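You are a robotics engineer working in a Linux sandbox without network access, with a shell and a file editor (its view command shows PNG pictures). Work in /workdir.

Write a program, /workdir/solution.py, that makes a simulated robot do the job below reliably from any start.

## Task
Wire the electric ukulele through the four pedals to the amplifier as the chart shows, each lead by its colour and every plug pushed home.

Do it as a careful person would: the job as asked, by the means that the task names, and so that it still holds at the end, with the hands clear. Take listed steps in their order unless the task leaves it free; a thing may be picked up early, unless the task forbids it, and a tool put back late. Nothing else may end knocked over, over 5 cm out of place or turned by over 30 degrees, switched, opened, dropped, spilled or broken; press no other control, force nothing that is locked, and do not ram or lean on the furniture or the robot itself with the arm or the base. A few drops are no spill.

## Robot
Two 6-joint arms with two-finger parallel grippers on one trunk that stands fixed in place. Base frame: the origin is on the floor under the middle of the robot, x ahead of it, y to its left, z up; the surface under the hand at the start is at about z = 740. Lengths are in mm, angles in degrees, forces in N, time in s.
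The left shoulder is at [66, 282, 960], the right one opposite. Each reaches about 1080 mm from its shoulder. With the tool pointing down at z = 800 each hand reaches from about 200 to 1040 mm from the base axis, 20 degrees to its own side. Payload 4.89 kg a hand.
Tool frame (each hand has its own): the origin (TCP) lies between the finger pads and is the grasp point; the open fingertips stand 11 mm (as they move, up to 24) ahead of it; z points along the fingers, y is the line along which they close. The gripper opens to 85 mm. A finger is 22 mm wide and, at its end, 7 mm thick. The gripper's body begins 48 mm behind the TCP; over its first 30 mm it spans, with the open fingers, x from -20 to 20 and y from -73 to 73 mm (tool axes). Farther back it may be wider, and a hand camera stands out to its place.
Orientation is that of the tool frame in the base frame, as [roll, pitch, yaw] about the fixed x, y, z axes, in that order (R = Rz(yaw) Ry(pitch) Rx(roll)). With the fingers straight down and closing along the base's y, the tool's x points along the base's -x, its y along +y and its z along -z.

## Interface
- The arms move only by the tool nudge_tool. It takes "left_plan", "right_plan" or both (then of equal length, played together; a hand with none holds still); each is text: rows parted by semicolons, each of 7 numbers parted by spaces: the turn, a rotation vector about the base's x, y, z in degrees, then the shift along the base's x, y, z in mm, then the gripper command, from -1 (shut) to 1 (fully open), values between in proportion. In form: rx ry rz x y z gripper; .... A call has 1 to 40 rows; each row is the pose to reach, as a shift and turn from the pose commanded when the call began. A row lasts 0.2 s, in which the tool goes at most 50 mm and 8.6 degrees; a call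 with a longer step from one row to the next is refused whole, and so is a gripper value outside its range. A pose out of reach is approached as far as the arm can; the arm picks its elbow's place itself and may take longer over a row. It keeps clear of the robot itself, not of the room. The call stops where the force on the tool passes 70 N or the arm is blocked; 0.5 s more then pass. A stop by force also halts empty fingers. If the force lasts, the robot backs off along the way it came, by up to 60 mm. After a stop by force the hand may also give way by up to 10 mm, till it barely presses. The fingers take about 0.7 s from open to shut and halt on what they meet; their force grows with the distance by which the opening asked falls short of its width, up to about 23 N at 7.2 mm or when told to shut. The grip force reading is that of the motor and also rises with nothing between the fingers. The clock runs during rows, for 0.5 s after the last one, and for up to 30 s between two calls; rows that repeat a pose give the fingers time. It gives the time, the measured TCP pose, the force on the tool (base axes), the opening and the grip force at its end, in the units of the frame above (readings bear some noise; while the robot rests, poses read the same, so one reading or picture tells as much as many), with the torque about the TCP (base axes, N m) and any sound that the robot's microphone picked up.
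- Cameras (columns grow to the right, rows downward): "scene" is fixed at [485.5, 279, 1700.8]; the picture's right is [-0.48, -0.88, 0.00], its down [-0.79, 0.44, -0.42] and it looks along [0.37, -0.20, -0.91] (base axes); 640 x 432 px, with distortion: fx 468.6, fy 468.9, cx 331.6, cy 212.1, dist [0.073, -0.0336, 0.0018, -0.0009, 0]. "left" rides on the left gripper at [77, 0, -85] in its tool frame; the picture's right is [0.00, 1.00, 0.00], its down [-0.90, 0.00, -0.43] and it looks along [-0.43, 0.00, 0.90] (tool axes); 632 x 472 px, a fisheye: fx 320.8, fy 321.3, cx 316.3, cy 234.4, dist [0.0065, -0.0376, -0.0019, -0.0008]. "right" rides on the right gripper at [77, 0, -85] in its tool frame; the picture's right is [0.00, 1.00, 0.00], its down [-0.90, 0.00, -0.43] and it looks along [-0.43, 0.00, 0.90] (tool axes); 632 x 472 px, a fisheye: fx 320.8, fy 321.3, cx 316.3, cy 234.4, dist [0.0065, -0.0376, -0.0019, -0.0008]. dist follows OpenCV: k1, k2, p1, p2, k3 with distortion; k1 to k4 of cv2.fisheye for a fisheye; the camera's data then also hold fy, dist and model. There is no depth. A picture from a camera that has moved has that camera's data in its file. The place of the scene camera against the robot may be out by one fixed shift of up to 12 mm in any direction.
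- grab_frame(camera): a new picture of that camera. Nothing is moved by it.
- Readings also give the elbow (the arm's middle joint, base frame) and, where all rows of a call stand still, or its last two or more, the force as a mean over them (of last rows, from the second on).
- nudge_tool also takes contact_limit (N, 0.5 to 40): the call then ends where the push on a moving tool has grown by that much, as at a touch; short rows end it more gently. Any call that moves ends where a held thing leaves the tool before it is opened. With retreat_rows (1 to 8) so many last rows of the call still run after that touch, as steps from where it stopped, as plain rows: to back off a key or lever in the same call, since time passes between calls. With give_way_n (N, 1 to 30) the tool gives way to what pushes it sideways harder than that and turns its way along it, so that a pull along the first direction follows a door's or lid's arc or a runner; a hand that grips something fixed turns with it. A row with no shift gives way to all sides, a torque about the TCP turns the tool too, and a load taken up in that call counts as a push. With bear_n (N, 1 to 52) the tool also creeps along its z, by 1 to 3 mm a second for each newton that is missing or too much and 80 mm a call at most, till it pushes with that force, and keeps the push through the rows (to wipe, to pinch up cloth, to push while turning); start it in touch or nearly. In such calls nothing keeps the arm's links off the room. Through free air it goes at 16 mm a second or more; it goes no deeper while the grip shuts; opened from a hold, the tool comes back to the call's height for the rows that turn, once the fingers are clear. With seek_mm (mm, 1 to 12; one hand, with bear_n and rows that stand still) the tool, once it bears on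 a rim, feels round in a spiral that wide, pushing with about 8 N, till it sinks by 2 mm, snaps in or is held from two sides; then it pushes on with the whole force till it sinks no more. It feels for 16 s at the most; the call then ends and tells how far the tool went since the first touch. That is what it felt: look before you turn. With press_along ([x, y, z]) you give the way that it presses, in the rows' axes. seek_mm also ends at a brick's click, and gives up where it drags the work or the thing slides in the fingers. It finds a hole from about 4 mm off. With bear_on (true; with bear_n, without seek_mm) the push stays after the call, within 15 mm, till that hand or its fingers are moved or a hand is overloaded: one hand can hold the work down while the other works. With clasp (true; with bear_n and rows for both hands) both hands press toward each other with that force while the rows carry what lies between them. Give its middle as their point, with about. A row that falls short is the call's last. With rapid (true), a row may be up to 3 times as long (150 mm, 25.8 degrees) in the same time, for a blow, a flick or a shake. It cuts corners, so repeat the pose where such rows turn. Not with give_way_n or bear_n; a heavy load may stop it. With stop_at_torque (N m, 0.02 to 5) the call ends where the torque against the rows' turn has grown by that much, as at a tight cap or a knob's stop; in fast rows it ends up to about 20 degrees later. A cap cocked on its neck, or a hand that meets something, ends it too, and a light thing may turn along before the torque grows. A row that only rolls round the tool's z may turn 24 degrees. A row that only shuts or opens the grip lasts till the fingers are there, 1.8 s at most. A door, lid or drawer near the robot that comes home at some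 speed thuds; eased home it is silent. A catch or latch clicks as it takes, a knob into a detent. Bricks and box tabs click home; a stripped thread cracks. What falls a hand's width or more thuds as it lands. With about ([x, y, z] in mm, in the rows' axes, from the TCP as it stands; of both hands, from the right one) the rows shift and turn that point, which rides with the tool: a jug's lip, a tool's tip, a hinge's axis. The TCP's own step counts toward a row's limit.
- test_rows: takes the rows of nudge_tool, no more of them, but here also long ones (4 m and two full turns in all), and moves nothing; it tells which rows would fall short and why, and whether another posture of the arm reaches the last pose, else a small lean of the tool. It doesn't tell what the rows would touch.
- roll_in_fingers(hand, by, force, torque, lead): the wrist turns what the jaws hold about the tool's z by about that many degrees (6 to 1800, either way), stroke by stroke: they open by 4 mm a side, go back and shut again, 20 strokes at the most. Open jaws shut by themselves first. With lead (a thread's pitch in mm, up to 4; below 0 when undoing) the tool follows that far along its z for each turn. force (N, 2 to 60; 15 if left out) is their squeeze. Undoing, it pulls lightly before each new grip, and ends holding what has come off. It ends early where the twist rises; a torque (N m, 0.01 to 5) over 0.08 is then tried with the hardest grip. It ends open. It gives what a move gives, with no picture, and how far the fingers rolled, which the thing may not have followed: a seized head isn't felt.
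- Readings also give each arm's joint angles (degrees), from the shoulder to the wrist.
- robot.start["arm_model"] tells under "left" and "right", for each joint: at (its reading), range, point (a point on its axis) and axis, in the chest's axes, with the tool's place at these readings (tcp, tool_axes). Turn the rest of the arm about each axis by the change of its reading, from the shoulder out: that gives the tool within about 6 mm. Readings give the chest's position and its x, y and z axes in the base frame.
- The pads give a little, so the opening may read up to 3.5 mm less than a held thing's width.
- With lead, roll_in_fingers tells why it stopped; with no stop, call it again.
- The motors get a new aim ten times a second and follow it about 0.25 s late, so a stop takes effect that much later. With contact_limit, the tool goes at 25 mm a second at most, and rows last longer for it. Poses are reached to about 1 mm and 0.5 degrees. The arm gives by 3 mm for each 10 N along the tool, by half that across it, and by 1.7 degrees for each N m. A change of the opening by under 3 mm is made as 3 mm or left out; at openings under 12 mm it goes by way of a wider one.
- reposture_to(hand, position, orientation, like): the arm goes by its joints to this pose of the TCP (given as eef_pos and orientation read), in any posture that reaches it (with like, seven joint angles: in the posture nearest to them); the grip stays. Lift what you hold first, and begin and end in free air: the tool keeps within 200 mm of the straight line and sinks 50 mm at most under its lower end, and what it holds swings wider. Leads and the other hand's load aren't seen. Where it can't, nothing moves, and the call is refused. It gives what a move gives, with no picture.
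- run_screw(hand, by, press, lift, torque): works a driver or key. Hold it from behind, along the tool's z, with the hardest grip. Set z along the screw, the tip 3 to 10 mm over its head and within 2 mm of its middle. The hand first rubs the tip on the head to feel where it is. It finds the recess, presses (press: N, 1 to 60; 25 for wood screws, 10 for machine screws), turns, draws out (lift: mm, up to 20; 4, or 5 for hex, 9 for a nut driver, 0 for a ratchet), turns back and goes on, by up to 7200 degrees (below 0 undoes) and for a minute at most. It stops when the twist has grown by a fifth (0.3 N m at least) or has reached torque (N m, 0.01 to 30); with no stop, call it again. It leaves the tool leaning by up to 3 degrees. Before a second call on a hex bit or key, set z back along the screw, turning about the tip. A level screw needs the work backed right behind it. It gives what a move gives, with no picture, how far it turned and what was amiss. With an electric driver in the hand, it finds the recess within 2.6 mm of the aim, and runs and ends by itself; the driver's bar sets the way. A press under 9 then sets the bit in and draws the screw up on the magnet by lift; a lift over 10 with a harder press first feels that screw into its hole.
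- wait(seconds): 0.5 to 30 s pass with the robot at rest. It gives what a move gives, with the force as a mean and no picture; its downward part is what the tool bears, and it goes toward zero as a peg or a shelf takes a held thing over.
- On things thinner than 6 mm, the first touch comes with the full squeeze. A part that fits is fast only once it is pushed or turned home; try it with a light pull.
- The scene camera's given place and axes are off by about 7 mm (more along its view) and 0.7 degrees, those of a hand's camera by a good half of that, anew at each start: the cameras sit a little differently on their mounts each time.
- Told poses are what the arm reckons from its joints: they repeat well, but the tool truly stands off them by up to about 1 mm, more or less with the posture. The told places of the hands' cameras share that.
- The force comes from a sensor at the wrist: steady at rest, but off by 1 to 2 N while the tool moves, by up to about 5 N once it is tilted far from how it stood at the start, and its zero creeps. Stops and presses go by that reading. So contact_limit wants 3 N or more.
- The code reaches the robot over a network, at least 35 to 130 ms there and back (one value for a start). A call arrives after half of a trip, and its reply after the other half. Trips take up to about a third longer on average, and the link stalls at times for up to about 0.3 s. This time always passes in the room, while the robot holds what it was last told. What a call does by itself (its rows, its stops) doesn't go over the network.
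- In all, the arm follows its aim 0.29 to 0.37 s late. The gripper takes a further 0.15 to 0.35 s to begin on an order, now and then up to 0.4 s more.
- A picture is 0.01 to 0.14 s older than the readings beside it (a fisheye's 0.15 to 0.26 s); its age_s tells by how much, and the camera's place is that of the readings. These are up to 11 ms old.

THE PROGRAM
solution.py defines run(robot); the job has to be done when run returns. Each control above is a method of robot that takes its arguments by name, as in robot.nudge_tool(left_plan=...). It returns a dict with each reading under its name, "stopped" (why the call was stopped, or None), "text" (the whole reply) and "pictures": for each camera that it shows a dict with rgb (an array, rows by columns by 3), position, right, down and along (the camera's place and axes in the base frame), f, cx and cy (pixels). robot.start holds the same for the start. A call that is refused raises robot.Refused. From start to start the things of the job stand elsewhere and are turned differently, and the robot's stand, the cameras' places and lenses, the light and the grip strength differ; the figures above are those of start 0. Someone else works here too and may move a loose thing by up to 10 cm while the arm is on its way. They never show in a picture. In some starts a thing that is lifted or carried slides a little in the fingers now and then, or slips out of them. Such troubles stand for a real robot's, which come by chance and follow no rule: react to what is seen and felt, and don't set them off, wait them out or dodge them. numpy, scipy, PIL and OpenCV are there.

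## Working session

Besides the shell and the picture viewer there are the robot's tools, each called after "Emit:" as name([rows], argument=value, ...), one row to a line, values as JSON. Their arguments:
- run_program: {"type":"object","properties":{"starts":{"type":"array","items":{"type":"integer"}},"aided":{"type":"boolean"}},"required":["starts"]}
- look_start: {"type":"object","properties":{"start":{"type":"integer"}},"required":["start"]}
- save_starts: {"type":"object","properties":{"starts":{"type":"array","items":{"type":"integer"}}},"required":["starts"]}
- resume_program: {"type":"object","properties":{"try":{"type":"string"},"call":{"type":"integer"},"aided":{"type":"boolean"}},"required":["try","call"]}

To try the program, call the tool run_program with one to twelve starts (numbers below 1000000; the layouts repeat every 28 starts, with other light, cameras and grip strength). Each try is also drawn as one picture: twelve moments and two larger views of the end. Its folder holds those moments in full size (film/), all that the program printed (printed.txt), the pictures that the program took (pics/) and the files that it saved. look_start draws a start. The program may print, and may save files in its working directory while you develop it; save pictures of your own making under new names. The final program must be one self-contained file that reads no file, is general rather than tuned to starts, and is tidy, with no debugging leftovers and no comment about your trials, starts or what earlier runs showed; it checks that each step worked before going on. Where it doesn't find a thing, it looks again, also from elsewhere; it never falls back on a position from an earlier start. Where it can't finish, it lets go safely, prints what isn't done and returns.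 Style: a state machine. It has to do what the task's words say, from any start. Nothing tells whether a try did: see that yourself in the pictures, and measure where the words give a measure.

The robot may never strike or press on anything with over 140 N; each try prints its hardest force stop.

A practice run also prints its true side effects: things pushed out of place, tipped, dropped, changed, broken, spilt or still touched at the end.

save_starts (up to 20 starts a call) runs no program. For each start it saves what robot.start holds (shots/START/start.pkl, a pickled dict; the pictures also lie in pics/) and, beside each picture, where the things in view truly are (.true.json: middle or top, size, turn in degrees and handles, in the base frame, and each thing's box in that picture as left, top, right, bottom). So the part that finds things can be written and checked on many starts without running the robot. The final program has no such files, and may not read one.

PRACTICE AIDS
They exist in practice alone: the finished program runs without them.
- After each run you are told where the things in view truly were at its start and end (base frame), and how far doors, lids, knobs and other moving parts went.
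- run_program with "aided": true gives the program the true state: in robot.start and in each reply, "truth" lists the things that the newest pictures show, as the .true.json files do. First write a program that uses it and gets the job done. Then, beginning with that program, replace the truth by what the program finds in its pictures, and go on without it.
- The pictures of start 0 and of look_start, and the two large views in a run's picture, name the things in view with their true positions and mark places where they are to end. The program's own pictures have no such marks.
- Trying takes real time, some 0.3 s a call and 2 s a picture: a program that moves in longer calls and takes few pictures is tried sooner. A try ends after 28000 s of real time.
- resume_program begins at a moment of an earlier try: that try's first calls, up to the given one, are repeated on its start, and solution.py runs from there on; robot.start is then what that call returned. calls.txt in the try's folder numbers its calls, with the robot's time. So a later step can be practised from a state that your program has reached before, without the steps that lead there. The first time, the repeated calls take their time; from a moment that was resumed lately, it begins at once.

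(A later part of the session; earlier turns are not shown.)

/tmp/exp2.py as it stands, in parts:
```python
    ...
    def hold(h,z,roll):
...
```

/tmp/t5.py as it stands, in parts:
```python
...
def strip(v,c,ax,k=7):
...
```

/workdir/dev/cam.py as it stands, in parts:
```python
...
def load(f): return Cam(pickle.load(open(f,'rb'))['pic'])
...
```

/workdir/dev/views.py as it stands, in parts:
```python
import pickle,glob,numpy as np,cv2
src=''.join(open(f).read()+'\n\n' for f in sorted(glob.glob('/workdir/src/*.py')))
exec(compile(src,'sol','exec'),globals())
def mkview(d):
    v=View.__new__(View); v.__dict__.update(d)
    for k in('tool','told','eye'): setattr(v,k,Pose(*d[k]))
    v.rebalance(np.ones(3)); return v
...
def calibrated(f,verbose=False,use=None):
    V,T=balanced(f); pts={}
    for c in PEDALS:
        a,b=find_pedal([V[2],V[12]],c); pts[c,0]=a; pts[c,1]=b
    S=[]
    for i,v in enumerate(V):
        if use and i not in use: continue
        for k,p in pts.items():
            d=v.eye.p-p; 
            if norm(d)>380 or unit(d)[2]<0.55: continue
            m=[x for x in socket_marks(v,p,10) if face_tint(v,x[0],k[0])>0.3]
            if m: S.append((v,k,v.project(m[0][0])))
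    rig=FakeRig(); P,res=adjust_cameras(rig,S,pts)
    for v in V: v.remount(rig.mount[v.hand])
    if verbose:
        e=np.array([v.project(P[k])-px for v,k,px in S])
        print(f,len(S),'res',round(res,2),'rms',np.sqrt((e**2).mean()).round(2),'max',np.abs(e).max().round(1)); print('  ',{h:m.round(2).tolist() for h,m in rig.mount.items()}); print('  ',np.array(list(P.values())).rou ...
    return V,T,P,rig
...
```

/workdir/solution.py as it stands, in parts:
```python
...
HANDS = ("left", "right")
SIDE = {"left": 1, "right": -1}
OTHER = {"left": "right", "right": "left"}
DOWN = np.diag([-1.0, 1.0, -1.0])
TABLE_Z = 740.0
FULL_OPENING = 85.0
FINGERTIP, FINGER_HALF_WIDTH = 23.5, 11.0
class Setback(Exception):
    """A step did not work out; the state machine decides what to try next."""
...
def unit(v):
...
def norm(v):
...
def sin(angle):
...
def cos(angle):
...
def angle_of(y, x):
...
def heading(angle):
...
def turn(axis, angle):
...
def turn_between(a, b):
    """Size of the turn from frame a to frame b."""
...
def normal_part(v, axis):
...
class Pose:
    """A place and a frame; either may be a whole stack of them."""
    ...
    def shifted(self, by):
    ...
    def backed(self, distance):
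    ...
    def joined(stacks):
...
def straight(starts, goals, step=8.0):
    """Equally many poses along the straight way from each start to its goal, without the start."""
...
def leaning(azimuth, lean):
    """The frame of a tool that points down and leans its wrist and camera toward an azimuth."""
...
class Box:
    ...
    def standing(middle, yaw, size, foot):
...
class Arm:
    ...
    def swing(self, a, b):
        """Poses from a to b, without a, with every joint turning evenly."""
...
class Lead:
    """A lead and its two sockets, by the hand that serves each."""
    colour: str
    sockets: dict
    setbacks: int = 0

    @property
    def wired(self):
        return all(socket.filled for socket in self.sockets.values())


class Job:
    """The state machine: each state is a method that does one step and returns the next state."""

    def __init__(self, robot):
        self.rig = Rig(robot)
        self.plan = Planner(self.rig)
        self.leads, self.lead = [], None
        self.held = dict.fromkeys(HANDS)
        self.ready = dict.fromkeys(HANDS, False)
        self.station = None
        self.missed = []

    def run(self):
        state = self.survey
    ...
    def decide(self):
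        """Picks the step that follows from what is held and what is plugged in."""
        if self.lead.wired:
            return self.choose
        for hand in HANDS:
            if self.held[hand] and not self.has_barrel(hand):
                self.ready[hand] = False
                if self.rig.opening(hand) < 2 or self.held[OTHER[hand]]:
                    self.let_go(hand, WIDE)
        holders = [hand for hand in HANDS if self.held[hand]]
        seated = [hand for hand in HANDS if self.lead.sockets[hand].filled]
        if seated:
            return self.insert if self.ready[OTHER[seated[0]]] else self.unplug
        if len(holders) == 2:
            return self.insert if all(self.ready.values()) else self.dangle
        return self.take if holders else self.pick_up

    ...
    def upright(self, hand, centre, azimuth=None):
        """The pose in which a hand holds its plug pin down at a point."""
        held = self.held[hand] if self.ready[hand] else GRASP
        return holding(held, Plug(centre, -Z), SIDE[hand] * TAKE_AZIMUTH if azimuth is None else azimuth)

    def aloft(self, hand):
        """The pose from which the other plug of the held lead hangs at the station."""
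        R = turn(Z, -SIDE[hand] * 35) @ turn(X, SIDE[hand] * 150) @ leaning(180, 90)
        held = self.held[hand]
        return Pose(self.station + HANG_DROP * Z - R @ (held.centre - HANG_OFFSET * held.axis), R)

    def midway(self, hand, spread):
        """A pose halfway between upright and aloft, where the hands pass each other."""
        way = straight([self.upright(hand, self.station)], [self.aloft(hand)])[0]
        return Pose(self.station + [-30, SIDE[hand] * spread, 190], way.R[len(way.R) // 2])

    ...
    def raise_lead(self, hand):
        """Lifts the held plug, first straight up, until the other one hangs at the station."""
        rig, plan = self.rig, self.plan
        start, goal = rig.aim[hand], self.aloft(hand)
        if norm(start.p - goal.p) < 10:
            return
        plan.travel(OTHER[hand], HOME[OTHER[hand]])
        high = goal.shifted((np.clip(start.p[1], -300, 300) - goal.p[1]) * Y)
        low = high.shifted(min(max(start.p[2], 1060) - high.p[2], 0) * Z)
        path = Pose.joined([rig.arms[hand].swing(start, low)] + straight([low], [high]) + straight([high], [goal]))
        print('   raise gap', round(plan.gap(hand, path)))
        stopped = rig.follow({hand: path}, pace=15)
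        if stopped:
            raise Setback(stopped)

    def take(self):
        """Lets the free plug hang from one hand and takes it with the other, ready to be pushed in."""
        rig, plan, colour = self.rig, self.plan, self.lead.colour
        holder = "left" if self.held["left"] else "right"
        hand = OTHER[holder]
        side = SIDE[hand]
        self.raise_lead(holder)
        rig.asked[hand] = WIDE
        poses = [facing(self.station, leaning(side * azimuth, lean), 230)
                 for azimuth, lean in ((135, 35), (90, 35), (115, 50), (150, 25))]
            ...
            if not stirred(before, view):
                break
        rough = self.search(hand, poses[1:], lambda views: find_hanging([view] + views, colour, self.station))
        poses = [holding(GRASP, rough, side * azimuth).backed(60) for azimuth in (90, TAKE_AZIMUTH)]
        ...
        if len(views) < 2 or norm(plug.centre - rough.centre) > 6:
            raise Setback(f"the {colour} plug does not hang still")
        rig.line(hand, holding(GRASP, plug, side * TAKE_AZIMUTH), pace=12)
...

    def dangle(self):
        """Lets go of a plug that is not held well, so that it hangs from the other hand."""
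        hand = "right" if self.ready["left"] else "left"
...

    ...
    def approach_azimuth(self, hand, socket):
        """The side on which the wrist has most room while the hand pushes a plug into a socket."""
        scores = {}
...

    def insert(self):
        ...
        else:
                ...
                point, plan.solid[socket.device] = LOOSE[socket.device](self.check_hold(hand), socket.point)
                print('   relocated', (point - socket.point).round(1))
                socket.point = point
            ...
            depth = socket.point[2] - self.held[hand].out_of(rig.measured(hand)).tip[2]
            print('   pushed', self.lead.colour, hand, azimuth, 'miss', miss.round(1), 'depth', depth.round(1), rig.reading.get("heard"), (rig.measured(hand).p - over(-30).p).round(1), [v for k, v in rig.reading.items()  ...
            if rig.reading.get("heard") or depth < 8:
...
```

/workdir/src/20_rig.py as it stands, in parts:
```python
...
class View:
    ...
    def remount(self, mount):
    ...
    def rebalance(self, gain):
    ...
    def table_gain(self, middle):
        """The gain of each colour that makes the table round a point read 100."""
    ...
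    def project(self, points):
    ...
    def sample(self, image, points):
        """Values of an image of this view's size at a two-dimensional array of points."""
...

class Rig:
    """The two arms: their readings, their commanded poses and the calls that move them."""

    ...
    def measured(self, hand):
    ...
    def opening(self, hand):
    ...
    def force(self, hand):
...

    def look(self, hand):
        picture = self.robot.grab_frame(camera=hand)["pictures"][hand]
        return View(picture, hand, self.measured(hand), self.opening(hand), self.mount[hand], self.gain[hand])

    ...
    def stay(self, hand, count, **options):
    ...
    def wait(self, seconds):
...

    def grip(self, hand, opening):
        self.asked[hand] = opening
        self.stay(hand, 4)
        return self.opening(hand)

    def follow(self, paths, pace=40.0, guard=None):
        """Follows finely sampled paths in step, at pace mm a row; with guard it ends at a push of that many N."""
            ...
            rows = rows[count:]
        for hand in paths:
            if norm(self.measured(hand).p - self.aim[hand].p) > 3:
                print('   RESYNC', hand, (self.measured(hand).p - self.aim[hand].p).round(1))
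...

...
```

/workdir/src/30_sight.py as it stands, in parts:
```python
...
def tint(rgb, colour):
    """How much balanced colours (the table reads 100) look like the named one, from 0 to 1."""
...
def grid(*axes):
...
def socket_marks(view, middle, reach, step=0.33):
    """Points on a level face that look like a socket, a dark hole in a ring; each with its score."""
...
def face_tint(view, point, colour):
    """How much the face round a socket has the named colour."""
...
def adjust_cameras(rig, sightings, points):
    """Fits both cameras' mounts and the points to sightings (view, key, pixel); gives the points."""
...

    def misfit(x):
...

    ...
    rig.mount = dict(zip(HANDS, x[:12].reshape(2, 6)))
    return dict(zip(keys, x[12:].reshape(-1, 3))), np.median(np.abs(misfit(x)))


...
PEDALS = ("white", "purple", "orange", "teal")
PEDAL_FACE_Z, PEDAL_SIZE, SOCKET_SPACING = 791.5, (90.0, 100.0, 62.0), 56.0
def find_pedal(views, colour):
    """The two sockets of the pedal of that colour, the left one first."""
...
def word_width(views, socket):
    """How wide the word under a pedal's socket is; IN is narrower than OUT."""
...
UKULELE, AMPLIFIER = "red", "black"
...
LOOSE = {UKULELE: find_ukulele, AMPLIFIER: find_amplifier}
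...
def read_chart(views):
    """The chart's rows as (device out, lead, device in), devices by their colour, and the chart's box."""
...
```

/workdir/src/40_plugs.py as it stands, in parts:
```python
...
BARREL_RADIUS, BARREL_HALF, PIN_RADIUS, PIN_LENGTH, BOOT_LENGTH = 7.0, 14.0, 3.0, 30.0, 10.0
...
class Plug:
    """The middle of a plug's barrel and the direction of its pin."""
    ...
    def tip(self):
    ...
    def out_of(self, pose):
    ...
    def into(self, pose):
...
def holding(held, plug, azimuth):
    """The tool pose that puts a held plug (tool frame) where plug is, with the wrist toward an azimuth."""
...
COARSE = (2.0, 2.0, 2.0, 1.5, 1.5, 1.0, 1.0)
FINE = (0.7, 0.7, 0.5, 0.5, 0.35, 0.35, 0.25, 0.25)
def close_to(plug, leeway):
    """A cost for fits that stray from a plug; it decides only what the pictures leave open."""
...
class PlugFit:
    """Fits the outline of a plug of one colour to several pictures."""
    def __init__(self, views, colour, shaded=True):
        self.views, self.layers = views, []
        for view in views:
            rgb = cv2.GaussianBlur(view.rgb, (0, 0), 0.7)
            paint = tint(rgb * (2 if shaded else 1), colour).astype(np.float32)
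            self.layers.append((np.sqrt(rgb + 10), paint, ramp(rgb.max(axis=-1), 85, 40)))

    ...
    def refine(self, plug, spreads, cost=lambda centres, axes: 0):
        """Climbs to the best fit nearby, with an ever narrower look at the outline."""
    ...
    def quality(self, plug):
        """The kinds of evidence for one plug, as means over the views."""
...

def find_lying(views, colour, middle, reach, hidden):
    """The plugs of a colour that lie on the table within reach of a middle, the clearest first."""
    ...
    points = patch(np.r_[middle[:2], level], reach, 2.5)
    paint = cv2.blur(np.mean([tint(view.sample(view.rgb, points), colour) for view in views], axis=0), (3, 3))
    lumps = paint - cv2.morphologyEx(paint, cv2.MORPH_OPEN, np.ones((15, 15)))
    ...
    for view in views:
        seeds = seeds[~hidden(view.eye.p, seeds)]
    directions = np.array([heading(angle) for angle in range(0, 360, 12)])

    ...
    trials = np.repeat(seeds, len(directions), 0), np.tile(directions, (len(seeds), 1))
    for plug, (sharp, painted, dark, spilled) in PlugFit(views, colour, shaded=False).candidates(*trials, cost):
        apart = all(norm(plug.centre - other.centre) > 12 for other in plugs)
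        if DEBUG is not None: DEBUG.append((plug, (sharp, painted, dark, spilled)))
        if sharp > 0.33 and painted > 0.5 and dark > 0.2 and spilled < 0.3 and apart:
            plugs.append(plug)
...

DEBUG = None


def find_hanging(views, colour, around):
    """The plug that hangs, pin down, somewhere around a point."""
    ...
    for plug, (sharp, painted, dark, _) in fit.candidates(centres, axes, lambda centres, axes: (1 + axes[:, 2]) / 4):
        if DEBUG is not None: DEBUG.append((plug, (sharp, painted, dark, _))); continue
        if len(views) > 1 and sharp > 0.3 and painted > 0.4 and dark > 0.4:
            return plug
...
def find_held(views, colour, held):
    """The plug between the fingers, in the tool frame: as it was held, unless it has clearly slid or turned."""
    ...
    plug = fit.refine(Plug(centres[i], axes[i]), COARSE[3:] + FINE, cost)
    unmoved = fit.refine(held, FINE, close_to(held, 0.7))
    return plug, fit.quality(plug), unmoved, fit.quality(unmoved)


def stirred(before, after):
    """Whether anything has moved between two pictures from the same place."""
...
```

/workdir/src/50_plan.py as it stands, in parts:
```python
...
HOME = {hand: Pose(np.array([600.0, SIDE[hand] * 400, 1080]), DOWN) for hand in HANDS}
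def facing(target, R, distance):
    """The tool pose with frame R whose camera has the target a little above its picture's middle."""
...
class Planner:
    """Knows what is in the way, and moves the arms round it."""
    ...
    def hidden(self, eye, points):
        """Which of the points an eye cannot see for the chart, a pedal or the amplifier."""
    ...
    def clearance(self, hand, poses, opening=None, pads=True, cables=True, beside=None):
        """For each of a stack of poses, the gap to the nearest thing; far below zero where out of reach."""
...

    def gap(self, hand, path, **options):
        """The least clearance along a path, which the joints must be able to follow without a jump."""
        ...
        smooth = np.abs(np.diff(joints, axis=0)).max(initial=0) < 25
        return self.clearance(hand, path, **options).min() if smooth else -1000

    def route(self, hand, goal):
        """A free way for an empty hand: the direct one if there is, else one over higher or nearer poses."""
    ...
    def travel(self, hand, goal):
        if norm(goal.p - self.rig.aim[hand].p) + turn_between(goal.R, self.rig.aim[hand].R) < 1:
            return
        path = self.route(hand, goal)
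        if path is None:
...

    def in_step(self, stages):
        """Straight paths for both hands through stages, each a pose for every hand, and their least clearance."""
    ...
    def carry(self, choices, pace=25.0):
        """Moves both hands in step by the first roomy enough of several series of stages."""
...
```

```bash
cd /workdir; python3 - <<'E'
p='src/40_plugs.py'; s=open(p).read()
s=s.replace('''    unmoved = fit.refine(held, FINE, close_to(held, 0.7))
    return plug, fit.quality(plug), unmoved, fit.quality(unmoved)
''','''    sharp, sharp_before = fit.quality(plug)[0], fit.quality(fit.refine(held, FINE, close_to(held, 0.7)))[0]
    dbg('hold', (plug.centre - held.centre).round(1), (plug.tip - held.tip).round(1), round(sharp, 2), round(sharp_before, 2))
    return plug if sharp > max(0.45, sharp_before + 0.08) else held
''')
s=s.replace('''        if DEBUG is not None: DEBUG.append((plug, (sharp, painted, dark, spilled)))
''','''        dbg_fit(plug, (sharp, painted, dark, spilled))
''')
s=s.replace('''DEBUG = None


''','''def clutter(view, plug, along, aside, opening):
    """How much of the table is covered where open fingers would come down and close on a lying plug."""
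    own = BARREL_RADIUS if along < BARREL_HALF else PIN_RADIUS
    across = aside + np.arange(-opening / 2 - 9, opening / 2 + 10)
    spots = grid(along + np.linspace(-13, 13, 14), across[np.abs(across) > own + 2], [0])[:, :, 0]
    rgb = view.sample(view.rgb, plug.centre + spots @ np.array([plug.axis, np.cross(Z, plug.axis), Z]))
    return np.mean((np.ptp(rgb, axis=-1) > 28) | (rgb.min(axis=-1) > 130) | (rgb.max(axis=-1) < 45))


''')
s=s.replace('''        if DEBUG is not None: DEBUG.append((plug, (sharp, painted, dark, _))); continue
''','''        dbg_fit(plug, (sharp, painted, dark, _))
''')
s=s.replace('''def find_lying(views, colour, middle, reach, hidden):''','''def find_lying(view, colour, middle, reach, hidden):''')
s=s.replace('''    paint = cv2.blur(np.mean([tint(view.sample(view.rgb, points), colour) for view in views], axis=0), (3, 3))''','''    paint = cv2.blur(tint(view.sample(view.rgb, points), colour), (3, 3))''')
s=s.replace('''    for view in views:
        seeds = seeds[~hidden(view.eye.p, seeds)]
''','''    seeds = seeds[~hidden(view.eye.p, seeds)]
''')
s=s.replace("PlugFit(views, colour, shaded=False)","PlugFit([view], colour, shaded=False)")
open(p,'w').write(s)

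p='src/20_rig.py'; s=open(p).read()
a=s.index("        for hand in paths:\n            if norm(self.measured")
s=s[:a]+'''        self.aim.update({hand: self.measured(hand) for hand in paths})
        return None

    def line(self, hand, goal, pace=30.0, guard=None):
        return self.follow({hand: straight([self.aim[hand]], [goal], min(pace, 8.0))[0]}, pace, guard)

    def reach(self, hand, goal, pace, guard=None):
        """Goes straight to a pose, and then makes up for what is missing."""
        stopped = self.line(hand, goal, pace, guard)
        if not stopped and norm(self.aim[hand].p - goal.p) > 0.8:
            return self.line(hand, goal, pace, guard)
        return stopped

    def ease(self, hand):
        """Takes the push off a hand that bears down."""
        push = self.force(hand)[2]
        if push > 6:
            self.line(hand, self.aim[hand].shifted(push / STIFFNESS * Z), pace=3)
'''
s=s.replace('''    def grip(self, hand, opening):
        self.asked[hand] = opening
        self.stay(hand, 4)
        return self.opening(hand)
''','''    def grip(self, hand, opening):
        if abs(opening - self.asked[hand]) > 1:
            self.asked[hand] = opening
            self.stay(hand, 4)
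''')
s=s.replace('''    def look(self, hand):
''','''    def heard(self, sound):
        return sound in str(self.reading.get("heard"))

    def look(self, hand):
''')
s=s.replace('''class Rig:
''','''STIFFNESS = 5.0  # N for each mm that a tool is held back


class Rig:
''')
open(p,'w').write(s)

p='src/50_plan.py'; s=open(p).read()
s=s.replace('''        if norm(goal.p - self.rig.aim[hand].p) + turn_between(goal.R, self.rig.aim[hand].R) < 1:
            return
''','''        if norm(goal.p - self.rig.aim[hand].p) + turn_between(goal.R, self.rig.aim[hand].R) < 4:
            return
''')
s=s.replace('''    def in_step(self, stages):''','''    def visit(self, hand, poses):
        """Takes a hand to one after another of those poses that it can get to, and yields at each."""
        for pose in poses:
            if self.route(hand, pose) is not None:
                self.travel(hand, pose)
                yield pose

    def in_step(self, stages):''')
open(p,'w').write(s)
E
cat > src/60_job.py <<'E'
# ----------------------------------------------------------------------------------------- the job

GRASP = Plug(np.array([4.0, 0.0, 16.5]), np.array([cos(50), 0.0, sin(50)]))  # a well-held plug, tool frame
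HANG_Z, HANG_DROP, HANG_OFFSET = 970.0, 335.0, 55.0
TAKE_AZIMUTH = 140.0
NARROW, WIDE = 28.0, 44.0
PINCH_SPOTS = ((0, 0), (0, -4), (0, 4), (29, 0), (29, -8), (29, 8))  # along and beside a lying plug
SURVEY_SHIFTS = np.array([(0, 0, 0), (-35, 45, 25), (25, -45, -15)], float)
TRIES_IN_A_ROW, SETBACKS_ALLOWED = 3, 30


@dataclass
class Socket:
    device: str
    point: np.ndarray
    filled: bool = False

    def plug(self, depth=PIN_LENGTH):
        """A plug whose pin is that deep in this socket, or above it where the depth is below zero."""
        return Plug(self.point + (BARREL_HALF + PIN_LENGTH - depth) * Z, -Z)


@dataclass
class Lead:
    """A lead and its two sockets, by the hand that serves each."""
    colour: str
    sockets: dict
    put_off: int = 0
    bad_pinches: list = field(default_factory=list)

    @property
    def wired(self):
        return all(socket.filled for socket in self.sockets.values())


@dataclass
class Pinch:
    """A way to pick up a lying plug, and the width that the fingers will then hold."""
    merit: float
    hand: str
    pose: Pose
    plug: Plug
    width: float


class Job:
    """The state machine: each state is a method that does one step and returns the next state.

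    survey -> choose -> decide -> (find -> pick_up | take | dangle | insert | unplug) -> decide ...
    and, once every lead is wired, choose -> inspect -> finish.  A step that fails raises a Setback.
    """

    def __init__(self, robot):
        self.rig = Rig(robot)
        self.plan = Planner(self.rig)
        self.leads, self.lead, self.pinch = [], None, None
        self.station = None  # where a free plug hangs to be taken
        self.held = dict.fromkeys(HANDS)  # each hand's plug, in its tool frame
        self.ready = dict.fromkeys(HANDS, False)  # whether it is held fit to be pushed in
        self.setbacks, self.failed, self.streak = 0, None, 0

    def run(self):
        state = self.survey
        while state:
            try:
                state = state()
            except (Setback, self.rig.robot.Refused) as setback:
                print(f"{state.__name__}: {setback}")
                state = self.recover(state)

    def recover(self, state):
        """Has a failed step tried again; after repeated failures the lead is put down for later."""
        self.setbacks += 1
        self.streak = self.streak + 1 if state == self.failed else 1
        self.failed = state
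        if state == self.survey:
            return self.survey if self.setbacks < len(SURVEY_SHIFTS) else self.finish
        if self.setbacks > SETBACKS_ALLOWED or state == self.inspect:
            return self.finish
        if state == self.pick_up:
            self.lead.bad_pinches.append(self.pinch.pose.p)
        return self.decide if self.streak < TRIES_IN_A_ROW else self.put_off

    # -- looking

    def views_from(self, hand, poses):
        return (self.rig.look(hand) for _ in self.plan.visit(hand, poses))

    @staticmethod
    def search(views, find):
        """Takes one more picture after another until find succeeds on those so far."""
        seen, failure = [], Setback("there is no place to look from")
        for view in views:
            seen.append(view)
            try:
                return find(seen)
            except Setback as setback:
                failure = setback
        raise failure

    def make_room(self, hand):
        self.plan.travel(OTHER[hand], HOME[OTHER[hand]])

    def survey(self):
        """Finds the devices' sockets and reads from the chart which lead joins which."""
        rig, plan, shift = self.rig, self.plan, SURVEY_SHIFTS[self.setbacks]
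        overviews, chart_views = [], []
        for hand in HANDS:
            self.make_room(hand)
            plan.travel(hand, Pose(shift + [760, SIDE[hand] * 130, 1020], DOWN))
            view = rig.look(hand)
            rig.gain[hand] = view.table_gain([860, SIDE[hand] * 90])
            view.rebalance(rig.gain[hand])
            overviews.append(view)
            chart_views += self.views_from(hand, [Pose(shift + [720, SIDE[hand] * 100, 1020], leaning(180, 55))])
        inputs, outputs = self.measure_pedals(overviews, shift)
        for view in chart_views:
            view.remount(rig.mount[view.hand])
        rows, plan.solid["chart"] = read_chart(chart_views)
        middle = np.mean(list(inputs.values()) + list(outputs.values()), axis=0)
        outputs[UKULELE] = self.locate(UKULELE, "left", middle + 330 * Y)
        inputs[AMPLIFIER] = self.locate(AMPLIFIER, "right", middle - 330 * Y)
        for source, colour, sink in rows:
            ends = sorted([Socket(source, outputs[source]), Socket(sink, inputs[sink])], key=lambda end: -end.point[1])
            self.leads.append(Lead(colour, dict(zip(HANDS, ends))))
        self.station = np.array([min(middle[0] + 115, 860), 0, HANG_Z])
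        return self.choose

    def measure_pedals(self, overviews, shift):
        """The pedals' IN and OUT sockets; seen from many sides, they also tell how the cameras are mounted."""
        points = {(colour, i): point for colour in PEDALS for i, point in enumerate(find_pedal(overviews, colour))}
        middle = np.mean(list(points.values()), axis=0) + shift / 2
        views = list(overviews)
        for hand in HANDS[::-1]:
            side = SIDE[hand]
            stances = ((180, 0), (180 + side * 70, 0), (180 + side * 35, 25), (180, 35), (side * 125, 35), (side * 110, 0))
            self.make_room(hand)
            views += self.views_from(hand, [facing(middle + side * 60 * Y, leaning(*stance), 230) for stance in stances])
        sightings = []
        for view, (key, point) in itertools.product(views, points.items()):
            if norm(view.eye.p - point) < 380 and unit(view.eye.p - point)[2] > 0.55:
                marks = [mark for mark, _ in socket_marks(view, point, 10) if face_tint(view, mark, key[0]) > 0.3]
                sightings += [(view, key, view.project(mark)) for mark in marks[:1]]
        points = adjust_cameras(self.rig, sightings, points)
        inputs, outputs = {}, {}
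        for colour in PEDALS:
            left, right = points[colour, 0], points[colour, 1]
            inputs[colour], outputs[colour] = sorted((left, right), key=lambda point: word_width(views, point))
            yaw = angle_of(right[0] - left[0], left[1] - right[1])
            self.plan.solid[colour] = Box.standing((left + right) / 2 - 29 * heading(yaw), yaw, PEDAL_SIZE, TABLE_Z)
        return inputs, outputs

    def locate(self, device, hand, near):
        """The socket of the ukulele or the amplifier, which stand loose; notes the room that they take."""
        outward = SIDE[hand] * Y
        poses = [facing(near + shift, leaning(azimuth, 0), 300) for shift, azimuth in (
            (0, 180), (70 * X, 160), (120 * outward, 200), (-70 * X, 180), (-100 * outward, 180))]
        point, self.plan.solid[device] = self.search(self.views_from(hand, poses),
                                                     lambda views: LOOSE[device](views[-1], near))
        return point

    # -- deciding

    def choose(self):
        """Takes on the chart's next lead; one that has been put off waits for the others."""
        waiting = [lead for lead in self.leads if not lead.wired]
        if not waiting:
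            return self.inspect
        self.lead, self.failed = min(waiting, key=lambda lead: lead.put_off), None
        return self.decide

    def decide(self):
        """Picks the step that follows from what is held and what is plugged in."""
        for hand in HANDS:
            self.ready[hand] &= self.holds(hand, 2 * BARREL_RADIUS)
            if self.held[hand] and self.rig.opening(hand) < 2:
                dbg('LOST', hand)
                self.let_go(hand, NARROW)
        holders = [hand for hand in HANDS if self.held[hand]]
        seated = [hand for hand in HANDS if self.lead.sockets[hand].filled]
        if len(seated) == 2:
            return self.choose
        if seated:
            return self.insert if self.ready[OTHER[seated[0]]] else self.unplug
        if len(holders) == 2:
            return self.insert if all(self.ready.values()) else self.dangle
        return self.take if holders else self.find

    def put_off(self):
        """Lays a troublesome lead down, to begin it anew later."""
        self.lead.put_off += 1
        self.put_down()
        return self.choose

    # -- holding

    def holds(self, hand, width):
        return abs(self.rig.opening(hand) - width) < 2.5

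    def close_on(self, hand, plug, width=2 * BARREL_RADIUS):
        """Shuts the fingers on a plug, which they bring into their middle."""
        held = plug.into(self.rig.measured(hand))
        self.rig.grip(hand, 0)
        dbg('closed', hand, self.rig.opening(hand), held.centre.round(1), held.axis.round(3))
        if not self.holds(hand, width):
            self.let_go(hand, NARROW)
            raise Setback(f"the {hand} hand has missed the {self.lead.colour} plug")
        self.held[hand] = Plug(held.centre * [1, 0, 1], unit(held.axis * [1, 0, 1]))

    def let_go(self, hand, opening):
        self.held[hand], self.ready[hand] = None, False
        self.rig.grip(hand, opening)
        self.rig.line(hand, self.rig.aim[hand].backed(60), pace=12)

    def put_down(self):
        """Lets go of whatever is held, the last plug just above the table behind the pedals."""
        holders = sorted((hand for hand in HANDS if self.held[hand]), key=lambda hand: self.rig.aim[hand].p[2])
        for hand in holders:
            if hand == holders[-1]:
                y = np.clip(self.lead.sockets[hand].point[1], -200, 200)
                self.make_room(hand)
                next(self.plan.visit(hand, [Pose(np.array([self.station[0] + 40, y + aside, z]), DOWN)
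                                            for z in (800, 860) for aside in (0, -70, 70, -140, 140)]), None)
            self.let_go(hand, WIDE)

    def upright(self, hand, centre, azimuth=None):
        """The pose in which a hand holds its plug pin down at a point."""
        held = self.held[hand] if self.ready[hand] else GRASP
        return holding(held, Plug(centre, -Z), SIDE[hand] * TAKE_AZIMUTH if azimuth is None else azimuth)

    def aloft(self, hand):
        """The pose from which the other plug of the held lead hangs at the station."""
        R = turn(Z, -SIDE[hand] * 35) @ turn(X, SIDE[hand] * 150) @ leaning(180, 90)
        held = self.held[hand]
        return Pose(self.station + HANG_DROP * Z - R @ (held.centre - HANG_OFFSET * held.axis), R)

    def midway(self, hand, spread):
        """A pose halfway between upright and aloft, where the hands pass each other."""
        way = straight([self.upright(hand, self.station)], [self.aloft(hand)])[0]
        return Pose(self.station + [-30, SIDE[hand] * spread, 190], way.R[len(way.R) // 2])

    # -- picking a lead up

    def pinches(self, view, plug, hand):
        """The ways in which a hand can pinch a lying plug from above, by its barrel or by its pin."""
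        for lean in (0, -12, 12, 24, 36):
            R = leaning(angle_of(plug.axis[1], plug.axis[0]), lean)
            foot = np.r_[plug.centre[:2], max(plug.centre[2] - BARREL_RADIUS, TABLE_Z) + 2]
            for along, aside in PINCH_SPOTS:
                spot = foot + along * normal_part(plug.axis, Z) + aside * np.cross(Z, plug.axis)
                pose = Pose(spot - FINGERTIP * R[:, 2] + FINGER_HALF_WIDTH * sin(abs(lean)) * Z, R)
                way = straight([pose], [pose.shifted(110 * Z)], 20)[0]
                firm, soft = (self.plan.gap(hand, way, NARROW, pads=False, cables=cables, beside=HOME[OTHER[hand]])
                              for cables in (False, True))
                merit = min(firm, 15) + min(soft, 10) / 2 + SIDE[hand] * spot[1] / 50
                merit -= abs(lean) / 4 + along / 5 + abs(aside) / 3 + 40 * clutter(view, plug, along, aside, NARROW)
                merit -= 20 * sum(norm(pose.p - place) < 20 for place in self.lead.bad_pinches)
                if firm > 4:
                    yield Pinch(merit, hand, pose, plug, 2 * (PIN_RADIUS if along else BARREL_RADIUS))

    def best_pinch(self, views, middle, reach, hands):
        """The best way to pinch any plug of the lead that the pictures show within reach of a middle."""
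        options = []
        for view in views:
            view.rebalance(view.table_gain([self.station[0] + 30, np.clip(view.eye.p[1], -150, 150)]))
            for plug in find_lying(view, self.lead.colour, middle, reach, self.plan.hidden):
                options += [pinch for hand in hands for pinch in self.pinches(view, plug, hand)]
        if not options:
            raise Setback(f"no {self.lead.colour} plug is seen where a hand can take it")
        best = max(options, key=lambda pinch: pinch.merit)
        dbg('pinch', best.hand, round(best.merit, 1), best.plug.centre.round(1), best.width, (best.pose.p - best.plug.centre).round(1))
        return best

    def overviews(self, hand):
        """Pictures of the table behind the pedals, by that hand first and then from ever other places."""
        for x, y, azimuth, lean in ((20, 130, 180, 15), (90, 60, 120, 0), (-10, 280, 200, 0)):
            for hand in (hand, OTHER[hand]):
                self.make_room(hand)
                self.rig.grip(hand, FULL_OPENING)
                middle = np.array([self.station[0] + x, SIDE[hand] * y, TABLE_Z])
                yield from self.views_from(hand, [facing(middle, leaning(SIDE[hand] * azimuth, lean), 330)])
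            hand = OTHER[hand]

    def find(self):
        """Looks for the lead's plugs on the table and settles how to pick one up."""
        side = sum(socket.point[1] for socket in self.lead.sockets.values())
        options = []
        for count, view in enumerate(self.overviews("left" if side > 0 else "right")):
            try:
                options.append(self.best_pinch([view], np.r_[self.station[0] + 20, view.eye.p[1]], 330, HANDS))
            except Setback:
                pass
            if options:
                self.pinch = max(options, key=lambda pinch: pinch.merit)
                if self.pinch.merit > 15 or count >= 1 + 2 * self.lead.put_off:
                    return self.pick_up
        if not options:
            raise Setback(f"no {self.lead.colour} plug is seen where a hand can take it")
        return self.pick_up

    def pick_up(self):
        """Looks at the chosen plug from near by, pinches it and lifts it off the table."""
        rig, hand, place = self.rig, self.pinch.hand, self.pinch.plug.centre
        self.make_room(hand)
        rig.grip(hand, NARROW)
        poses = [self.pinch.pose.shifted(110 * Z)]
        poses += [facing(place, leaning(azimuth, lean), 240) for azimuth, lean in ((180, -25), (115, 0), (245, 0))]
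        self.pinch = pinch = self.search(self.views_from(hand, poses),
                                         lambda views: self.best_pinch(views[-1:], place, 70, [hand]))
        self.plan.travel(hand, pinch.pose.shifted(110 * Z))
        stopped = rig.line(hand, pinch.pose.shifted(20 * Z)) or rig.line(hand, pinch.pose, pace=5, guard=8)
        if stopped and norm(rig.aim[hand].p - pinch.pose.p) > 5:
            self.let_go(hand, NARROW)
            raise Setback(f"something is in the way of the {hand} hand's fingers")
        self.close_on(hand, pinch.plug, pinch.width)
        rig.line(hand, pinch.pose.shifted(110 * Z), pace=12)
        return self.decide

    # -- getting both plugs upright into the hands

    def raise_lead(self, hand):
        """Lifts the held plug, first straight up, until the other one hangs at the station."""
        start, goal = self.rig.aim[hand], self.aloft(hand)
        if norm(start.p - goal.p) < 10:
            return
        self.make_room(hand)
        high = goal.shifted((np.clip(start.p[1], -300, 300) - goal.p[1]) * Y)
        low = high.shifted(min(max(start.p[2], 1060) - high.p[2], 0) * Z)
        path = Pose.joined([self.rig.arms[hand].swing(start, low)] + straight([low], [high]) + straight([high], [goal]))
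        dbg('raise gap', round(self.plan.gap(hand, path)))
        stopped = self.rig.follow({hand: path}, pace=15)
        if stopped:
            raise Setback(stopped)

    def view_at_rest(self, hand):
        """A picture taken once the hanging plug has stopped swinging."""
        view = self.rig.look(hand)
        for _ in range(12):
            self.rig.wait(2.8)
            before, view = view, self.rig.look(hand)
            if not stirred(before, view):
                break
        return view

    def take(self):
        """Lets the free plug hang from one hand and takes it with the other, ready to be pushed in."""
        rig, colour = self.rig, self.lead.colour
        holder = "left" if self.held["left"] else "right"
        hand = OTHER[holder]
        side = SIDE[hand]
        self.raise_lead(holder)
        rig.grip(hand, WIDE)
        poses = [facing(self.station, leaning(side * azimuth, lean), 230)
                 for azimuth, lean in ((135, 35), (90, 35), (115, 50), (150, 25))]
        self.plan.travel(hand, poses[0])
        first = self.view_at_rest(hand)
        if rig.opening(holder) < 2:
            raise Setback(f"the {colour} lead has slipped from the {holder} hand")
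        rough = self.search(self.views_from(hand, poses[1:]),
                            lambda views: find_hanging([first] + views, colour, self.station))
        poses = [holding(GRASP, rough, side * azimuth).backed(60) for azimuth in (90, TAKE_AZIMUTH)]
        views = list(self.views_from(hand, poses))
        if len(views) < 2:
            raise Setback(f"the {hand} hand cannot get to the hanging {colour} plug")
        plug = PlugFit(views, colour).refine(rough, COARSE + FINE)
        dbg('moved', (plug.tip - rough.tip).round(1), plug.centre.round(1), plug.axis.round(3))
        if norm(plug.centre - rough.centre) > 6:
            raise Setback(f"the {colour} plug does not hang still")
        rig.reach(hand, holding(GRASP, plug, side * TAKE_AZIMUTH), pace=12)
        self.close_on(hand, PlugFit(views + [rig.look(hand)], colour).refine(plug, FINE))
        self.ready[hand] = True
        return self.decide

    def dangle(self):
        """Lets go of a plug that is not held well, so that it hangs from the other hand."""
        hand = "right" if self.ready["left"] else "left"
        holder = OTHER[hand]
        last = {hand: self.upright(hand, self.station + 25 * heading(SIDE[hand] * TAKE_AZIMUTH) + 30 * Z),
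                holder: self.aloft(holder)}
        self.plan.carry([{h: self.midway(h, spread) for h in HANDS}, last] for spread in (95, 120))
        self.let_go(hand, WIDE)
        return self.decide

    # -- plugging in

    def approach_azimuth(self, hand, socket):
        """The side on which the wrist has most room while the hand pushes a plug into a socket."""
        scores = {}
        for azimuth in SIDE[hand] * np.arange(110, 211, 10):
            seated = self.upright(hand, socket.plug().centre, azimuth)
            way = straight([seated], [seated.shifted(130 * Z)])[0]
            firm, soft = (self.plan.gap(hand, way, NARROW, pads=False, cables=cables,
                                        beside=HOME[OTHER[hand]].shifted(-200 * X)) for cables in (False, True))
            scores[azimuth] = 3 * min(firm, 10) + min(soft, 8) - abs(abs(azimuth) - 155) / 10
        return max(scores, key=scores.get)

    def over(self, hand, socket, height, azimuth):
        """The pose in which the tip of the hand's plug is at a height above a socket."""
        return self.upright(hand, socket.plug(-height).centre, azimuth)

    def bring_pair(self, hand, socket, azimuth):
        """Brings one plug low over its socket while the other hand keeps the cable slack; gives a picture on the way."""
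        other = OTHER[hand]
        aside = socket.point + SIDE[other] * 170 * Y + 40 * X
        aside[2] = max(end.point[2] for end in self.lead.sockets.values())
        stages = [{h: self.upright(h, self.station + [0, SIDE[h] * 85, 50]) for h in HANDS}]
        top = max(HANDS, key=lambda h: self.rig.aim[h].p[2])
        if self.rig.aim[top].p[2] > HANG_Z + 250:
            stages.insert(0, {**stages[0], top: self.midway(top, 100)})
        beside = [self.upright(other, aside + 175 * Z, SIDE[other] * turned) for turned in (140, 120, 160)]
        self.plan.carry(stages + [{hand: self.over(hand, socket, 130, azimuth), other: pose}] for pose in beside)
        view = self.rig.look(hand)
        self.plan.carry([[{hand: self.over(hand, socket, 20, azimuth), other: self.rig.aim[other].shifted(-40 * Z)}]])
        return view

    def bring_last(self, hand, socket, azimuth):
        """Brings a lead's second plug low over its socket; gives a picture on the way."""
        self.plan.carry([[{**self.rig.aim, hand: self.over(hand, socket, 70, azimuth)}]])
        view = self.rig.look(hand)
        self.rig.line(hand, self.over(hand, socket, 20, azimuth))
        return view

    def relocate(self, hand, socket):
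        """Finds a loose device's socket anew, with the hand that holds the plug for it."""
        def views():
            azimuth = self.approach_azimuth(hand, socket)
            for turned, shift in ((0, 0), (-30, 30 * Z), (30, -SIDE[hand] * 60 * Y), (0, [-50, 0, 20])):
                pose = self.over(hand, socket, 110, azimuth + turned).shifted(70 * heading(azimuth + turned) + shift)
                stages = [{**self.rig.aim, hand: pose}]
                if self.plan.in_step(stages)[1] >= 0:
                    self.plan.carry([stages])
                    yield self.rig.look(hand)

        point, self.plan.solid[socket.device] = self.search(views(), lambda seen: LOOSE[socket.device](seen[-1], socket.point))
        dbg('relocated', (point - socket.point).round(1))
        socket.point = point

    def depth(self, hand, socket):
        return socket.point[2] - self.held[hand].out_of(self.rig.measured(hand)).tip[2]

    def enter(self, hand, socket, azimuth):
        """Feels for the hole with the pin and pushes; tells whether the plug has snapped home at once."""
        rig = self.rig
        for offset in (0, 6, -6):
            start = self.over(hand, socket, 5, azimuth).shifted(offset * heading(azimuth))
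            rig.reach(hand, start, pace=5, guard=8)
            rig.stay(hand, 4, bear_n=24, seek_mm=4, press_along=[0, 0, -1])
            snapped, depth = rig.heard("snap"), self.depth(hand, socket)
            dbg('PUSHED', self.lead.colour, hand, azimuth, offset, 'depth', depth.round(1), rig.reading.get("heard"), rig.force(hand), [v for k, v in rig.reading.items() if 'first touch' in k])
            if snapped or depth > 7:
                rig.ease(hand)
                return snapped
            rig.line(hand, start.shifted(12 * Z), pace=5)
            if not self.holds(hand, 2 * BARREL_RADIUS):
                break
        raise Setback(f"the {self.lead.colour} plug does not find its socket")

    def grasp_standing(self, hand, plug, azimuth):
        """Takes a square hold of a plug that stands in a socket."""
        self.rig.grip(hand, NARROW)
        self.rig.reach(hand, holding(GRASP, plug, azimuth), pace=5, guard=12)
        self.close_on(hand, plug)
        self.ready[hand] = True

    def press_home(self, hand, socket, azimuth, depth):
        """Takes a new hold of a plug that is part of the way in and pushes, until it snaps or was home."""
        rig = self.rig
        for _ in range(4):
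            self.grasp_standing(hand, socket.plug(min(depth, PIN_LENGTH)), azimuth)
            before = self.depth(hand, socket)
            rig.line(hand, rig.aim[hand].shifted((before - PIN_LENGTH - 30 / STIFFNESS) * Z), pace=1.5, guard=32)
            snapped, depth = rig.heard("snap"), self.depth(hand, socket)
            dbg('PRESSED', before.round(1), depth.round(1), snapped, rig.force(hand))
            rig.ease(hand)
            if snapped or before > PIN_LENGTH - 1 and depth - before < 1.5:
                return
        rig.line(hand, rig.aim[hand].shifted(50 * Z), pace=5)
        raise Setback(f"the {self.lead.colour} plug does not go home")

    def withdraw(self, hand, socket):
        """Leaves a plug in its socket, and notes the room that it and its cable take."""
        plan, key = self.plan, (self.lead.colour, hand)
        socket.filled = True
        self.let_go(hand, NARROW)
        self.rig.line(hand, self.rig.aim[hand].shifted([-30, 0, 70]))
        plan.solid[key] = Box.standing(socket.point, 0, (14, 14, 42), socket.point[2])
        plan.travel(hand, HOME[hand])
        plan.cables[key] = Box.standing(socket.point - SIDE[hand] * 20 * Y, 0, (30, 60, 75), socket.point[2])

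    def insert(self):
        """Pushes one plug home; a pedal's socket comes before that of a device that stands loose."""
        sockets = self.lead.sockets
        hand = min((hand for hand in HANDS if not sockets[hand].filled), key=lambda hand: sockets[hand].device in LOOSE)
        socket = sockets[hand]
        if socket.device in LOOSE:
            self.relocate(hand, socket)
        azimuth = self.approach_azimuth(hand, socket)
        bring = self.bring_pair if self.held[OTHER[hand]] else self.bring_last
        views = [bring(hand, socket, azimuth), self.rig.look(hand)]
        if not self.holds(hand, 2 * BARREL_RADIUS):
            raise Setback(f"the {self.lead.colour} plug has slipped in the {hand} hand")
        self.held[hand] = find_held(views, self.lead.colour, self.held[hand])
        marks = socket_marks(views[-1], socket.point, 6)
        dbg('marks', [((mark - socket.point).round(1), round(score, 2)) for mark, score in marks])
        if marks and marks[0][1] > 0.7:
            socket.point = marks[0][0]
        if not self.enter(hand, socket, azimuth):
            self.press_home(hand, socket, azimuth, self.depth(hand, socket))
        self.withdraw(hand, socket)
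        return self.decide

    def approach_standing(self, hand, socket):
        """Brings an empty hand up to the plug in a socket; gives the side from which it comes."""
        for boxes in (self.plan.solid, self.plan.cables):
            boxes.pop((self.lead.colour, hand), None)
        self.make_room(hand)
        self.rig.grip(hand, NARROW)
        azimuth = self.approach_azimuth(hand, socket)
        near = holding(GRASP, socket.plug(), azimuth).backed(50)
        self.plan.travel(hand, near.shifted([-30, 0, 90]))
        self.rig.line(hand, near, pace=15)
        return azimuth

    def unplug(self):
        """Pulls out a plug whose mate has got away, so that the lead can hang from it again."""
        hand = "left" if self.lead.sockets["left"].filled else "right"
        socket = self.lead.sockets[hand]
        self.put_down()
        azimuth = self.approach_standing(hand, socket)
        socket.filled = False
        self.grasp_standing(hand, socket.plug(), azimuth)
        stopped = self.rig.line(hand, self.rig.aim[hand].shifted(40 * Z), pace=3)
        dbg('PULLED', stopped, self.rig.opening(hand), self.rig.force(hand))
        if stopped or not self.holds(hand, 2 * BARREL_RADIUS):
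            self.withdraw(hand, socket)
            raise Setback(f"the {self.lead.colour} plug does not come out")
        self.rig.line(hand, self.rig.aim[hand].shifted(90 * Z), pace=12)
        return self.decide

    # -- ending

    def inspect(self):
        """Looks over all plugs from the front."""
        for hand in HANDS:
            self.make_room(hand)
            self.rig.grip(hand, FULL_OPENING)
            points = sorted((s.point for lead in self.leads for s in lead.sockets.values()), key=lambda p: -SIDE[hand] * p[1])
            poses = [facing(np.mean(points[i:i + 3], axis=0), leaning(azimuth, 30), 300)
                     for i in (0, 3) for azimuth in (180, SIDE[hand] * 145)]
            list(self.views_from(hand, poses))
        return self.finish

    def finish(self):
        """Empties and clears the hands, and tells what is not done."""
        for step in (self.put_down, *(lambda hand=hand: self.make_room(hand) for hand in HANDS)):
            try:
                step()
            except (Setback, self.rig.robot.Refused) as setback:
                print(f"finish: {setback}")
        undone = [lead.colour for lead in self.leads if not lead.wired]
        if not self.leads:
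            print("Not done: the devices and the chart were not made out, so nothing is wired.")
        elif undone:
            print("Not done: these leads are not wired:", ", ".join(undone))
        else:
            print("All leads are wired.")
        return None


def run(robot):
    Job(robot).run()
E
python3 - <<'E'
p='/workdir/src/30_sight.py'; s=open(p).read()
s=s.replace("return dict(zip(keys, x[12:].reshape(-1, 3))), np.median(np.abs(misfit(x)))","""if np.median(np.abs(misfit(x))) > 2:
        raise Setback("the pictures of the pedals do not agree")
    dbg('calibration', len(sightings), np.median(np.abs(misfit(x))).round(2), x[:12].round(1))
    return dict(zip(keys, x[12:].reshape(-1, 3)))""")
open(p,'w').write(s)
E
cat > dev/mk.sh <<'E'
#!/bin/bash
# mk.sh [extra.py...] : concatenates src and extras into solution.py; without extras the dbg lines are stripped
cd /workdir
python3 - "$@" <<'PY'
import sys,glob,re
parts=[open(f).read().strip('\n') for f in sorted(glob.glob('src/*.py'))+sys.argv[1:]]
s='\n\n\n'.join(parts)+'\n'
if len(sys.argv)==1: s=re.sub(r'(?m)^ *dbg\w*\(.*\n','',s)
open('solution.py','w').write(s)
PY
python3 -m py_compile solution.py
E
cat > dev/hooks.py <<'E'
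import pickle, time, os, traceback, builtins
DEV = dict(calls=0, views=[], state='', t0=time.time())
def dbg(*a):
    with open('log.txt', 'a') as f: builtins.print(*a, file=f)
def dbg_fit(*a): pass
def print(*a, **k):
    dbg(f"!! [{DEV['calls']}]", *a); builtins.print(f"[{DEV['calls']}]", *a, flush=True)
class Counted:
    def __init__(s, r): s._r = r; s.start = r.start; s.Refused = r.Refused
    def __getattr__(s, n):
        f = getattr(s._r, n)
        def g(**k):
            DEV['calls'] += 1
            r = f(**k); DEV['last'] = r
            if r.get('time') is not None: DEV['time'] = r['time']
            if (r.get('stopped') or r.get('heard')) and 'seek_mm' not in k: dbg(f"   [{DEV['calls']}] {r.get('heard','')} {r.get('stopped')}"[:200])
            return r
        return g
_look = Rig.look
def look(self, hand):
    v = _look(self, hand); v.truth = DEV['last'].get('truth')
    d = {k: x for k, x in vars(v).items() if k != 'rgb'}; d.update({k: (d[k].p, d[k].R) for k in ('tool', 'told', 'eye')})
    job = DEV['job']
    d.update(state=DEV['state'], call=DEV['calls'], gain=self.gain[hand], colour=job.lead and job.lead.colour,
             held={h: p and (p.centre, p.axis) for h, p in job.held.items()}, other=(lambda P: (P.p, P.R))(self.measured(OTHER[hand])))
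    os.makedirs('v', exist_ok=True); pickle.dump(d, open(f"v/{DEV['calls']:04d}.pkl", 'wb'))
    return v
Rig.look = look
class _P(pickle.Pickler):
    def persistent_id(s, o):
        if isinstance(o, Counted): return 'robot'
        if isinstance(o, type) and o.__name__ in globals() and globals()[o.__name__] is o: return o.__name__
def _save(job, name):
    rd = job.rig.reading; job.rig.reading = {k: v for k, v in rd.items() if k != 'pictures'}
    fl, job.failed = job.failed, None
    os.makedirs('s', exist_ok=True)
    try: _P(open(f"s/{DEV['calls']:04d}_{name}.pkl", 'wb')).dump((job, name, DEV['calls']))
    except Exception as e: dbg('nosave', e)
    job.rig.reading = rd; job.failed = fl
def _wrap(name):
    f = getattr(Job, name)
    def g(self):
        DEV['state'] = name; DEV['job'] = self
        dbg(f"[{DEV['calls']}] t={DEV.get('time',0):.0f} real={time.time()-DEV['t0']:.0f} {name} {self.lead.colour if self.lead else ''}")
        _save(self, name)
        if 'AT' in globals():
            nxt = AT(self, name)
            if nxt is not None: return nxt or None
        return f(self)
    g.__name__ = name
    setattr(Job, name, g)
for _n in 'survey find pick_up take dangle insert unplug put_off inspect finish'.split(): _wrap(_n)
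def run(robot):
    r = Counted(robot)
    if 'RESUME' in globals():
        class U(pickle.Unpickler):
            def persistent_load(s, i): return r if i == 'robot' else globals()[i]
        job, name, DEV['calls'] = U(open(RESUME, 'rb')).load()
        job.rig.reading = robot.start; DEV['job'] = job
        if 'PATCH' in globals(): PATCH(job)
        first = getattr(job, name); job.survey = lambda: (job.__dict__.pop('survey'), first)[1]
    else: job = Job(r)
    DEV['job'] = job
    try: job.run()
    except Exception: print(traceback.format_exc())
    print('END time', DEV.get('time'), 'real', round(time.time() - DEV['t0']))
E
cat > dev/stub.py <<'E'
_find_hanging, _find_lying = find_hanging, find_lying
def true_plugs(view, colour):
    return [t for t in view.truth or [] if t['name'] == colour + ' plug']
def find_hanging(views, colour, near):
    ts = [t for t in true_plugs(views[-1], colour) if t['centre'][2] < 1200]
    try: p = _find_hanging(views, colour, near)
    except Setback:
        dbg('   hanging MISSED', len(views), ts and (ts[0]['centre'], ts[0]['tilt'])); raise
    if ts: dbg('   true hanging', (ts[0]['centre'], ts[0]['tilt']), 'err', np.round(p.centre + 10 * p.axis - ts[0]['centre'], 1))
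    return p
def find_lying(view, colour, middle, reach, hidden):
    ps = _find_lying(view, colour, middle, reach, hidden)
    ts = [np.array(t['centre']) for t in true_plugs(view, colour)]
    dbg('   lying err', [round(float(min([norm(p.centre + 10 * p.axis - t) for t in ts] or [-1])), 1) for p in ps], 'true', [t.tolist() for t in ts])
    return ps
E
python3 - <<'E'
p='/workdir/dev/views.py'; s=open(p).read()
s=s.replace("exec(compile(src,'sol','exec'),globals())","exec(compile(src,'sol','exec'),globals())\nFITS=[]\ndef dbg(*a): pass\ndef dbg_fit(*a): FITS.append(a)")
s=s.replace("P,res=adjust_cameras(rig,S,pts)","P,res=adjust_cameras(rig,S,pts),0")
open(p,'w').write(s)
p='/workdir/src/50_plan.py'; s=open(p).read()
s=s.replace('''    def gap(self, hand, path, **options):''','''    def gap(self, hand, path, opening=None, **options):''').replace("self.clearance(hand, path, **options).min()","self.clearance(hand, path, opening, **options).min()")
open(p,'w').write(s)
E
dev/mk.sh dev/stub.py dev/hooks.py; python3 -m pyflakes solution.py 2>&1 | head
```

```text
python3.13: No module named pyflakes
```

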